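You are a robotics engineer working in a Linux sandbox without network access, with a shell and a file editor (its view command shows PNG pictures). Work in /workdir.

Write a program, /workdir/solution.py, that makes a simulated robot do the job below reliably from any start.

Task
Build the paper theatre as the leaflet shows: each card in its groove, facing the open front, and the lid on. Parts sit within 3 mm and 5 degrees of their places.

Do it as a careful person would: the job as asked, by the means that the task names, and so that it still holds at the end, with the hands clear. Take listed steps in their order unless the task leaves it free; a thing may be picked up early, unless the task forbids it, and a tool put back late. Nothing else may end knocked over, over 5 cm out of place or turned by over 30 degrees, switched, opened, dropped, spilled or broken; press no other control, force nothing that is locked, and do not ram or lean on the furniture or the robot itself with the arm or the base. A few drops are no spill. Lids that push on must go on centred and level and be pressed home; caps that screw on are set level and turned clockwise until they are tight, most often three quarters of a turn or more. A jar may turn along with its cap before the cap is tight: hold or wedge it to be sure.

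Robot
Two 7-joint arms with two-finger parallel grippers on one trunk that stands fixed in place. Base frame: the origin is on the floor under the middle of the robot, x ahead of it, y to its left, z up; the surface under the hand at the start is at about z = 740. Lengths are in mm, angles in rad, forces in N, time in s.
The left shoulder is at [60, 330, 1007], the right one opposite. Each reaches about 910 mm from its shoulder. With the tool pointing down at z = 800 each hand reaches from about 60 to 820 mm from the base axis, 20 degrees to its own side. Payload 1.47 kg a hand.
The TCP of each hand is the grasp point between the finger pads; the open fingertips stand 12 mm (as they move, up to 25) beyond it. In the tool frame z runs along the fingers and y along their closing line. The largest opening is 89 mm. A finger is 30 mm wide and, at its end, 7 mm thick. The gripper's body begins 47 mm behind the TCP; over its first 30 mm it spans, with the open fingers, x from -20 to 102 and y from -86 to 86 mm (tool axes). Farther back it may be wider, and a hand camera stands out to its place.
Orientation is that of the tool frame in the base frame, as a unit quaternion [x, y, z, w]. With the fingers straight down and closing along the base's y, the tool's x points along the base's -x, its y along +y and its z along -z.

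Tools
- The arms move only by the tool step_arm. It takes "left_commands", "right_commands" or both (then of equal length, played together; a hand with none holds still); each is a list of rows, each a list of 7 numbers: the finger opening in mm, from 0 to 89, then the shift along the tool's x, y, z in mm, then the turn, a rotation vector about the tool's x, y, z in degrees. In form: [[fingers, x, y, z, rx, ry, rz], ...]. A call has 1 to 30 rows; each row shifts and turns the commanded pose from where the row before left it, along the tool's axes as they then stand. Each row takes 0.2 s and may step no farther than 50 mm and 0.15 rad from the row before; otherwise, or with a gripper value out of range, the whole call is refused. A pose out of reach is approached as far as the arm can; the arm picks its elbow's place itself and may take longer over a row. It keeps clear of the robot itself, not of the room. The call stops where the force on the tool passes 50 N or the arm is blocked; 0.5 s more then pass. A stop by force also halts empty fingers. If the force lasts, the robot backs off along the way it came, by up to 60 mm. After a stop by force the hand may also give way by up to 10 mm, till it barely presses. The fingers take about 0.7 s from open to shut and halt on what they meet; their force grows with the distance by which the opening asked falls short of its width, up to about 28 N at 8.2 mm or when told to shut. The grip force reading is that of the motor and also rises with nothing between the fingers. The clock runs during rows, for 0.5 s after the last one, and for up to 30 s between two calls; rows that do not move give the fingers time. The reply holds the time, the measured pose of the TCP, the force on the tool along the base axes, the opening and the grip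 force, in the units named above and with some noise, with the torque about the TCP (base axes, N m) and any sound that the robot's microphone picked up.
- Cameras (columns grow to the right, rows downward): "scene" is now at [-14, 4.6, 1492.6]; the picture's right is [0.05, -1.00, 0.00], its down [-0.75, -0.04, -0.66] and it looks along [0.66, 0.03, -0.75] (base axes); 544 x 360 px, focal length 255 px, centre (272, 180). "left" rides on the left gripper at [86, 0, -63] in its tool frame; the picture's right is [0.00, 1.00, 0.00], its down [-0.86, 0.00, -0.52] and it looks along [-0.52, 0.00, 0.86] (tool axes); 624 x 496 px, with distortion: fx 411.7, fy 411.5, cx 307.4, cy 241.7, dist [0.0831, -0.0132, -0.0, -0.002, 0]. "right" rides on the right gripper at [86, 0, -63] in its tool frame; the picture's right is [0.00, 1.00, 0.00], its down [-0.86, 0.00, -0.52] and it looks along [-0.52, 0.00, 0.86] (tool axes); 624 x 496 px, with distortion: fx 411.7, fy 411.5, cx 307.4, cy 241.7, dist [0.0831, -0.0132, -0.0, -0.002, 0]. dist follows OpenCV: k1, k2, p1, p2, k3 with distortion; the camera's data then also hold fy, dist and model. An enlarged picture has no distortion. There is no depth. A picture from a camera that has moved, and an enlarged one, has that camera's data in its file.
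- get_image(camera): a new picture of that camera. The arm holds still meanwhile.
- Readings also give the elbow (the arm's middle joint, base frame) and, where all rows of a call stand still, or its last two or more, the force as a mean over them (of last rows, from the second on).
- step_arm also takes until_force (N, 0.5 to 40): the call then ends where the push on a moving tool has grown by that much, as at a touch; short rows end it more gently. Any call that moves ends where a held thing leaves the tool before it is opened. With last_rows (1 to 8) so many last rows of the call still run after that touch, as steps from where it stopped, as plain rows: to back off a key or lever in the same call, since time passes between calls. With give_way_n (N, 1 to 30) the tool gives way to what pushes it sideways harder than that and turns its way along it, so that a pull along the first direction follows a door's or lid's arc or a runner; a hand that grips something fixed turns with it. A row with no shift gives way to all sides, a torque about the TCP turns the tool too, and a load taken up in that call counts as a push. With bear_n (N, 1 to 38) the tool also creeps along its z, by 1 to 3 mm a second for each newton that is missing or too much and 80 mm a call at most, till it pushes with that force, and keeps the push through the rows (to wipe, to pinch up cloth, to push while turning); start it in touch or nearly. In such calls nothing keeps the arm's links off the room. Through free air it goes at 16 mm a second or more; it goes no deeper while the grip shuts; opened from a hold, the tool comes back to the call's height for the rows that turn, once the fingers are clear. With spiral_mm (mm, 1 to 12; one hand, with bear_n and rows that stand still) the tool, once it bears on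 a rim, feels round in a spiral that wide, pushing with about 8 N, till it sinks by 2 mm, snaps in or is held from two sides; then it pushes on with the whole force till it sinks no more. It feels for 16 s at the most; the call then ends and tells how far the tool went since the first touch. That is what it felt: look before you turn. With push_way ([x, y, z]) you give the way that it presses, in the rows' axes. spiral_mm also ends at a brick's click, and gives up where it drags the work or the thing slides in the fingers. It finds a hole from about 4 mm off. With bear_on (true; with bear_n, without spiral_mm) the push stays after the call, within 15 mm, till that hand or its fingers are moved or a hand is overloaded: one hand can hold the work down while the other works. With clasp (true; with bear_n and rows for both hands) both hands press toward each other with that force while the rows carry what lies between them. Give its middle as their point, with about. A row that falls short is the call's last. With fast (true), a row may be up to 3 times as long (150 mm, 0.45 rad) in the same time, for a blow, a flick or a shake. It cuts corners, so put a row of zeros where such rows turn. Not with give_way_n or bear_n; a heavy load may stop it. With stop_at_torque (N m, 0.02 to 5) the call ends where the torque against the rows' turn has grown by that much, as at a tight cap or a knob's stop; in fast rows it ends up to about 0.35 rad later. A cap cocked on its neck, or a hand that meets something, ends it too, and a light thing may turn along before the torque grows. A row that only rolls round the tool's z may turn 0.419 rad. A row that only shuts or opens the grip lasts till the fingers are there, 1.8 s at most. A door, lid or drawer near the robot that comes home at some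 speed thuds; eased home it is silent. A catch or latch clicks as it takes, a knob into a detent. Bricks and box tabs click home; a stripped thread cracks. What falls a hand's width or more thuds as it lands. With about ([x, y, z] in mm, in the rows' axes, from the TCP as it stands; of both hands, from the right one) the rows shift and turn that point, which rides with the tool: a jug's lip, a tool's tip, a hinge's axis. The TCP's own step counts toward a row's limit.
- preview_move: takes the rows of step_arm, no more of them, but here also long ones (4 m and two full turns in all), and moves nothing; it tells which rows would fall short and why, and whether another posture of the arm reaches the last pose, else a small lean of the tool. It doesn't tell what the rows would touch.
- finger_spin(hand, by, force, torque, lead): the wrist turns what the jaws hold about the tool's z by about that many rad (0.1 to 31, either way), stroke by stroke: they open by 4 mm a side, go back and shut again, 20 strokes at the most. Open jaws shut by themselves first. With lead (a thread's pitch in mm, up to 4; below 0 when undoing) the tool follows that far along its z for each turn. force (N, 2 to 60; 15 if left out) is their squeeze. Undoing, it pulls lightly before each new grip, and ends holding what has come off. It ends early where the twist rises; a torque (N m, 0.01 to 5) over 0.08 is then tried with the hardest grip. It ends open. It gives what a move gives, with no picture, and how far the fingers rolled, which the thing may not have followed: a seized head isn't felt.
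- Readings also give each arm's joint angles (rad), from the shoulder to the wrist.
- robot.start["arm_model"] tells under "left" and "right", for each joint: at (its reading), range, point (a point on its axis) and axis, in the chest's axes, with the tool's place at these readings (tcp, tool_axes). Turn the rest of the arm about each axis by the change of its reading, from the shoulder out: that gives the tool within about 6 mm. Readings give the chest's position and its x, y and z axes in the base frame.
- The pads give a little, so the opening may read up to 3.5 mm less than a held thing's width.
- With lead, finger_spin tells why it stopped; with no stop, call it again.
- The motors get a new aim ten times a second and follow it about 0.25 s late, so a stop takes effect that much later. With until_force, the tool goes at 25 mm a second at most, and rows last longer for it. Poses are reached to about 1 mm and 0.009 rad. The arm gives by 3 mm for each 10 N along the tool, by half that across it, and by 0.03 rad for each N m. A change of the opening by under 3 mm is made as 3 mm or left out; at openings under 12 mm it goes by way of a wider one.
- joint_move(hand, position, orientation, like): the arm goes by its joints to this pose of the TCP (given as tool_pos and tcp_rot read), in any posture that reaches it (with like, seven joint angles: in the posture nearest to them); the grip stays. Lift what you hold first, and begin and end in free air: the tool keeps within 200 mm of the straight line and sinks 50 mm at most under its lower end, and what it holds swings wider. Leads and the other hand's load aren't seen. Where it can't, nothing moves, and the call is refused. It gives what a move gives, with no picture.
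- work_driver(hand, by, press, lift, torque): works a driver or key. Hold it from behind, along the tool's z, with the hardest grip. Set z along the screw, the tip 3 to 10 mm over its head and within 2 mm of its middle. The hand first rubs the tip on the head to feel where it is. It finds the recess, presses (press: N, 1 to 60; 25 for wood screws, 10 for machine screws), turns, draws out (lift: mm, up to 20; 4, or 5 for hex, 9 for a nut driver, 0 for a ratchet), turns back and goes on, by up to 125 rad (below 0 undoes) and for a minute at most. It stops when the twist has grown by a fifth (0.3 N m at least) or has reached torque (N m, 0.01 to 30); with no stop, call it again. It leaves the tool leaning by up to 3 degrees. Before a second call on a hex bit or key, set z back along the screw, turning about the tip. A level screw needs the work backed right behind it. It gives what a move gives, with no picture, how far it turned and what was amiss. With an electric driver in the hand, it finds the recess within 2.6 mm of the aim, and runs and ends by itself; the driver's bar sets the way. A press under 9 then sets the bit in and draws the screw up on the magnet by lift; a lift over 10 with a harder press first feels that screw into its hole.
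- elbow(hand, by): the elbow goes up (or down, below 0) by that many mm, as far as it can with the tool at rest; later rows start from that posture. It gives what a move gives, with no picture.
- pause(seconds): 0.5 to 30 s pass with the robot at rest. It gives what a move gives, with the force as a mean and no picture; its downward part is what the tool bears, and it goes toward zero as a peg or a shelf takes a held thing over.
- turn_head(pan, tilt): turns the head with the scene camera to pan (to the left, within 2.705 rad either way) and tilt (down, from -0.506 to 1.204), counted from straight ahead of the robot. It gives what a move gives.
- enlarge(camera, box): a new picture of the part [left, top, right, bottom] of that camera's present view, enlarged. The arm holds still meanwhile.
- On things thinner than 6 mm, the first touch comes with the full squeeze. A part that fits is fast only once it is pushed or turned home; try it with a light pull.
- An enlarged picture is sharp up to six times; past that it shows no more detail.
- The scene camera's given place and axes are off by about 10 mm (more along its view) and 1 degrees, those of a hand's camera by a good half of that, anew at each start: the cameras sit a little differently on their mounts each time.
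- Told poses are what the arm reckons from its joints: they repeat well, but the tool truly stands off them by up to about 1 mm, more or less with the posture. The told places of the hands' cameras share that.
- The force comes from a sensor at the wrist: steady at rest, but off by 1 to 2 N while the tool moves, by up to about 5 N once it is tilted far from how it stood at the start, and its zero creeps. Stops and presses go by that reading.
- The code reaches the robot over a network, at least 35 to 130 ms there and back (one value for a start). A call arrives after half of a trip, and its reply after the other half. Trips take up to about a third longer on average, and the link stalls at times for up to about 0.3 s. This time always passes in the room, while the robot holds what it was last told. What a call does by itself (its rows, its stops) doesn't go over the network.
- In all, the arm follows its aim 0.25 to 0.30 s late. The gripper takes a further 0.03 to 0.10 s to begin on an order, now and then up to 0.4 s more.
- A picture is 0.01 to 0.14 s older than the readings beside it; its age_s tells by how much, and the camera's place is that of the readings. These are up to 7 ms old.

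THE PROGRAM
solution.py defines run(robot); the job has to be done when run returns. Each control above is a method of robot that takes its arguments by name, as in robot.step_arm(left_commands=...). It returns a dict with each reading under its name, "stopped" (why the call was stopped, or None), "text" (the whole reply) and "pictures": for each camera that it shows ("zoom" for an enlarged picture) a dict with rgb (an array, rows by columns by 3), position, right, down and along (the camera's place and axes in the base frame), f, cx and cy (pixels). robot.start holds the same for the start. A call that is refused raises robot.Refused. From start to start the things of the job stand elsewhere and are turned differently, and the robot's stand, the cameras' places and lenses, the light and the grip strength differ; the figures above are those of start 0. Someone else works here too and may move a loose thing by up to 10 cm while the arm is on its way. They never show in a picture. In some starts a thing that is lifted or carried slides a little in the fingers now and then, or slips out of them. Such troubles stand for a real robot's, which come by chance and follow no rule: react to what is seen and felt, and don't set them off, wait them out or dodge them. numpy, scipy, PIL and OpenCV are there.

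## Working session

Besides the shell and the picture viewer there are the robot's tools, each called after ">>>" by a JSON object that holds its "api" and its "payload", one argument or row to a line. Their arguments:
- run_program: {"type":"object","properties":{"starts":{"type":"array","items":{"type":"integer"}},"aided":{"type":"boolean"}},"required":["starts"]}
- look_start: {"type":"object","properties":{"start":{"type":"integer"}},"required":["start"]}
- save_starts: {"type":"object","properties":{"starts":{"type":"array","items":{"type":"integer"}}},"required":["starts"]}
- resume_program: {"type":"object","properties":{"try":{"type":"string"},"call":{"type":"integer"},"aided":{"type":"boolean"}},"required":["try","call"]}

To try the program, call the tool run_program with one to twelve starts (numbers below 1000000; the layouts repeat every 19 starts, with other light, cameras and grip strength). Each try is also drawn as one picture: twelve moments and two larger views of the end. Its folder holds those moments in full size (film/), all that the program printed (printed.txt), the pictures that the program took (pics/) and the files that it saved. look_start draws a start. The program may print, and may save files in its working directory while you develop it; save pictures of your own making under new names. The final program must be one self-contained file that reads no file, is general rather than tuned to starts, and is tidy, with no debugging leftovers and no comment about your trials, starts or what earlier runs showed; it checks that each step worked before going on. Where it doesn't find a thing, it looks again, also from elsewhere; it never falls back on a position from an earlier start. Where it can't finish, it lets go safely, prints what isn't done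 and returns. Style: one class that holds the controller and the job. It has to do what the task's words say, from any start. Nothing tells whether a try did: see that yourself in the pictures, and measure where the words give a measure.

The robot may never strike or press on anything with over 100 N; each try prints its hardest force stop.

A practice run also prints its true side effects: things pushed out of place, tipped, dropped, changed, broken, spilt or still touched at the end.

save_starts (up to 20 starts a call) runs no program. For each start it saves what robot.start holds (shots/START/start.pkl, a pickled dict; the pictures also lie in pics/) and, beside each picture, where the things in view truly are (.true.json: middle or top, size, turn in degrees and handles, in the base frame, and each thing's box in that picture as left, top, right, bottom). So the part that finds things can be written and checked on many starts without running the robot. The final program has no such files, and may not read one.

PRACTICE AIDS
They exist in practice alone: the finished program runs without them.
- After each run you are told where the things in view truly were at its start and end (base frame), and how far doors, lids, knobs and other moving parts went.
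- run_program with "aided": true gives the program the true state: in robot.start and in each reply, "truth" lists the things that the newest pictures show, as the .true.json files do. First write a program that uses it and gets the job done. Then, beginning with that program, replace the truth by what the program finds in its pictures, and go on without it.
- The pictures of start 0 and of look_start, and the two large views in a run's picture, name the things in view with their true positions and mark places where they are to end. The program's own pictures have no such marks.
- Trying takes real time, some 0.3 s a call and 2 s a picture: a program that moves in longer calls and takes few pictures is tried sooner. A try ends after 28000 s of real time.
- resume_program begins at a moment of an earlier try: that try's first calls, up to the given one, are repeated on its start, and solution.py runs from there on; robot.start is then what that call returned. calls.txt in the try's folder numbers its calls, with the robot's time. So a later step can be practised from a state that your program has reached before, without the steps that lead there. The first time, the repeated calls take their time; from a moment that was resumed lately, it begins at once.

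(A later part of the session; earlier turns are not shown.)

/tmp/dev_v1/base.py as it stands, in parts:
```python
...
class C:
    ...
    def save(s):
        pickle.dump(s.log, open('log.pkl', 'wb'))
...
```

View /workdir/runs/097_start1010/film.png

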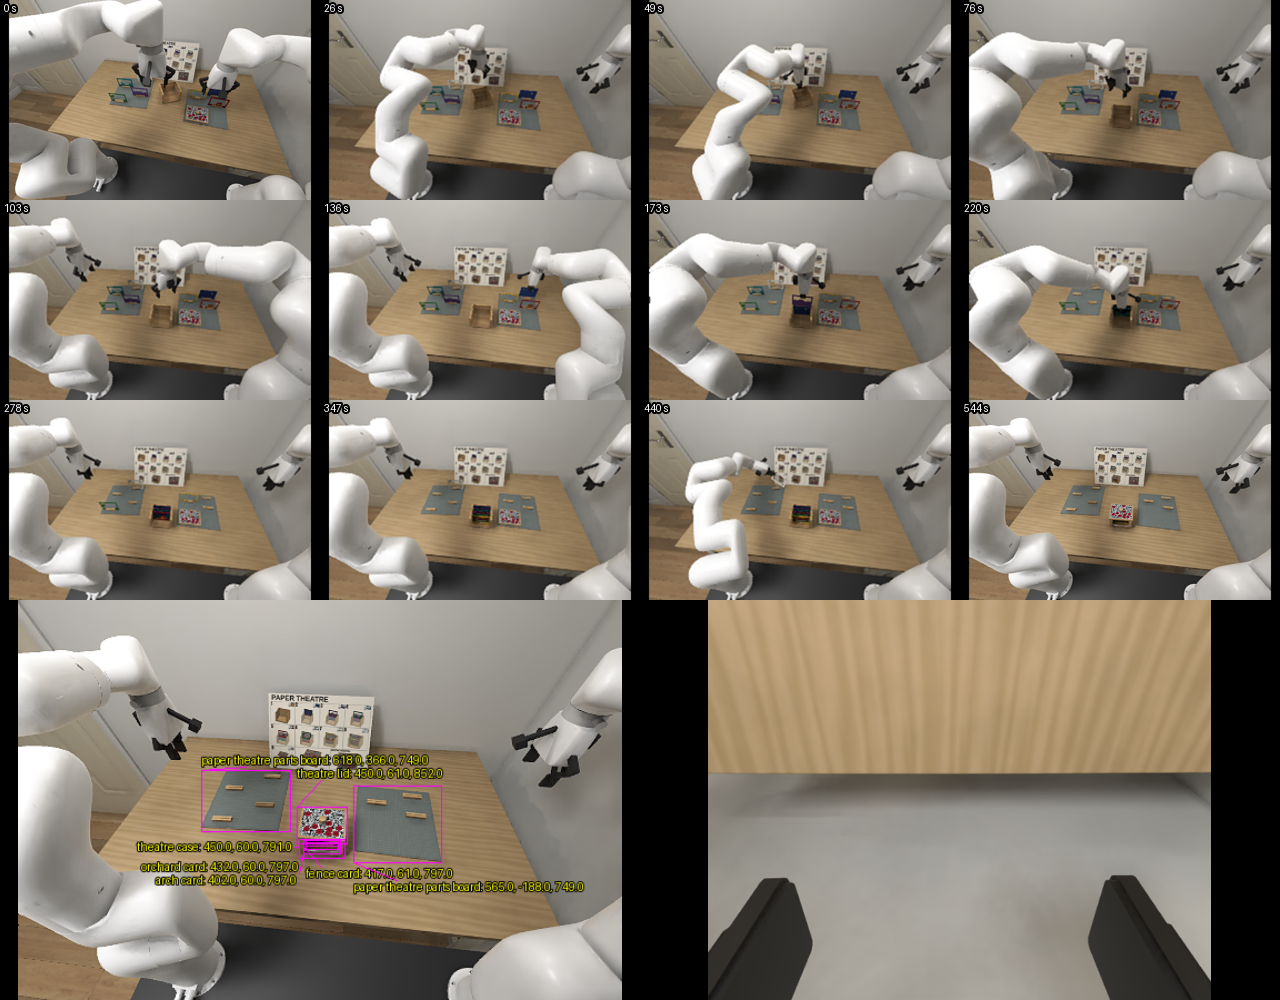

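```bash
cd /workdir/runs/097_start1010; ls pics | grep png | tail -30; tail -45 calls.txt | cut -c1-150
```

```text
221_zoom.png
222_zoom.png
223_zoom.png
224_zoom.png
225_zoom.png
226_zoom.png
227_zoom.png
228_zoom.png
230_left.png
232_left.png
234_left.png
237_left.png
239_left.png
241_left.png
243_left.png
248_left.png
259_zoom.png
261_zoom.png
263_zoom.png
273_zoom.png
274_right.png
276_zoom.png
277_right.png
284_zoom.png
286_right.png
293_zoom.png
294_right.png
296_zoom.png
297_right.png
303_right.png
219 445.0 s step_arm
220 448.4 s step_arm
221 448.5 s enlarge
222 454.3 s step_arm
223 454.4 s enlarge
224 460.4 s step_arm
225 460.5 s enlarge
226 467.4 s step_arm
227 468.4 s step_arm
228 474.2 s step_arm
229 476.1 s step_arm
230 477.7 s step_arm
231 479.4 s step_arm
232 482.6 s step_arm
233 485.1 s step_arm
234 485.1 s enlarge
235 485.2 s get_image
236 487.2 s step_arm
237 487.3 s enlarge
238 487.4 s get_image
239 490.4 s step_arm
240 493.0 s step_arm
241 497.4 s step_arm
242 499.1 s step_arm
243 505.3 s step_arm
244 505.4 s enlarge
245 511.4 s step_arm
246 511.5 s get_image
247 514.3 s step_arm
248 516.9 s step_arm
249 518.8 s step_arm
250 520.8 s step_arm
251 523.4 s step_arm
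252 523.5 s enlarge
253 523.6 s get_image
254 525.7 s step_arm
255 525.8 s enlarge
256 525.9 s get_image
257 528.8 s step_arm
258 532.4 s step_arm
259 535.9 s step_arm
260 537.9 s step_arm
261 540.0 s step_arm
262 540.1 s get_image
263 544.2 s step_arm
```

```bash
cd /workdir/runs/097_start1010; python3 -c "
from PIL import Image
n=['259_zoom','261_zoom','263_zoom','273_zoom','276_zoom','284_zoom']
im=Image.new('RGB',(1800,960))
for i,k in enumerate(n):
    a=Image.open('pics/%s.png'%k).convert('RGB'); a.thumbnail((600,480)); im.paste(a,((i%3)*600,(i//3)*480))
im.save('/workdir/dev/chk1010.png')"
```

```text
(no output)
```

View /workdir/dev/chk1010.png

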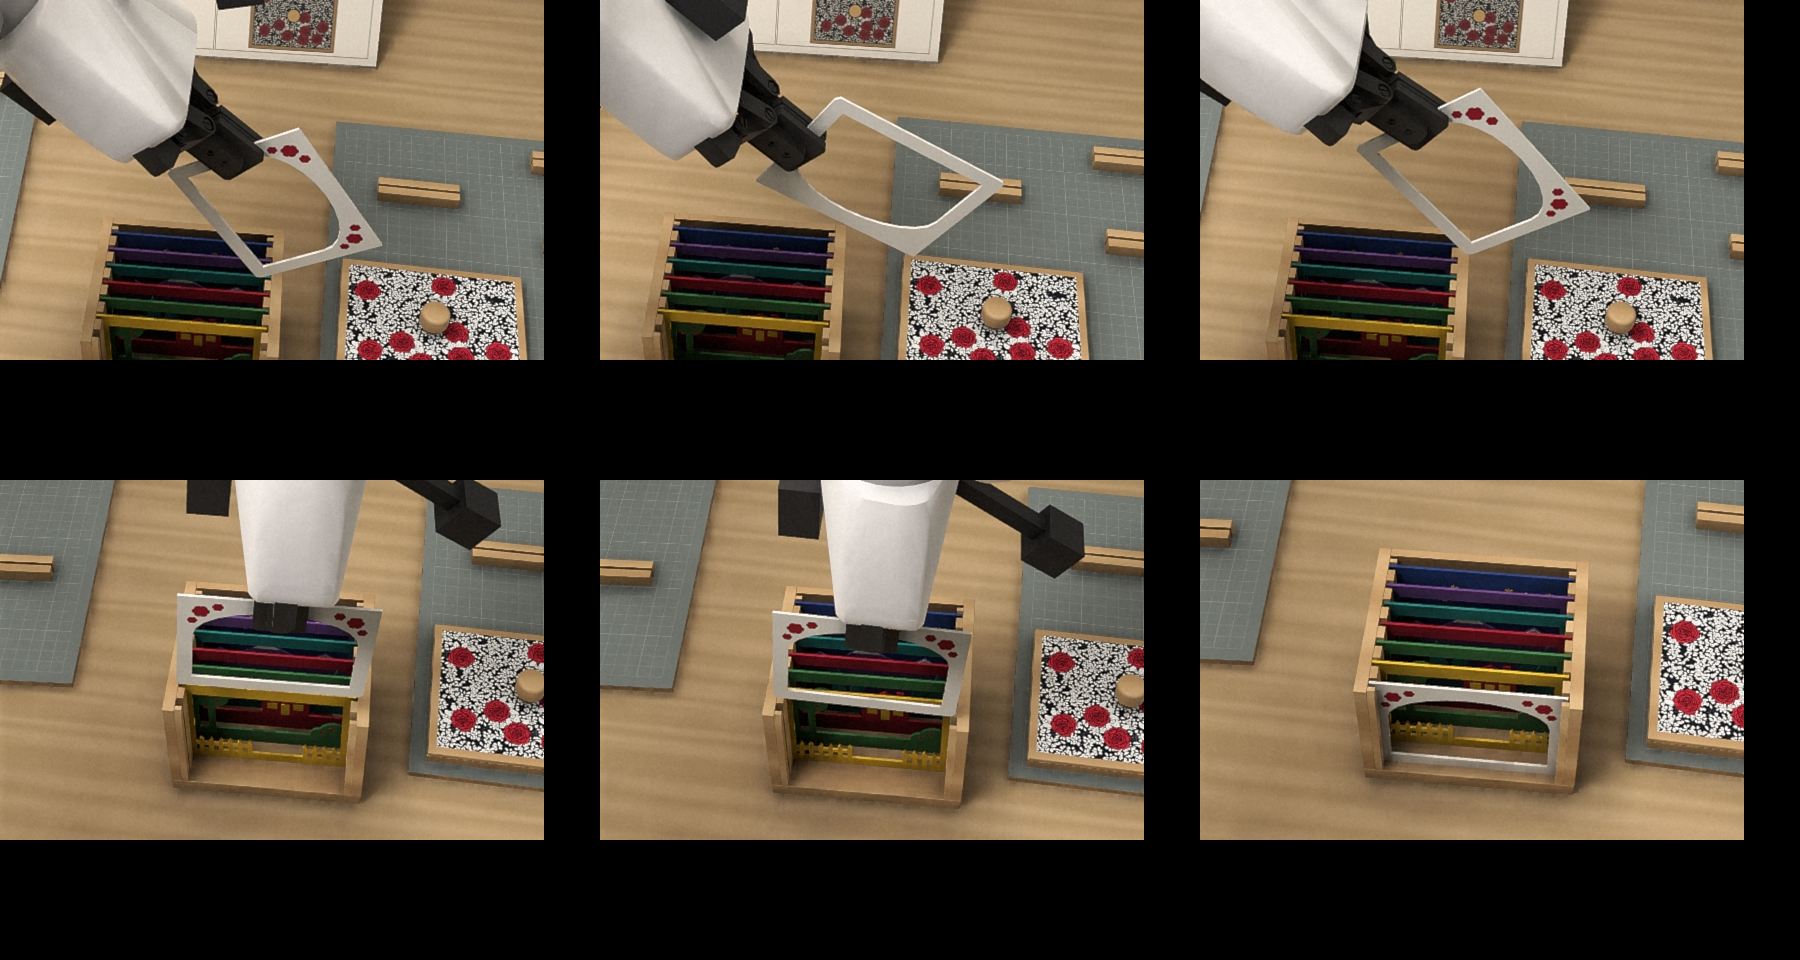

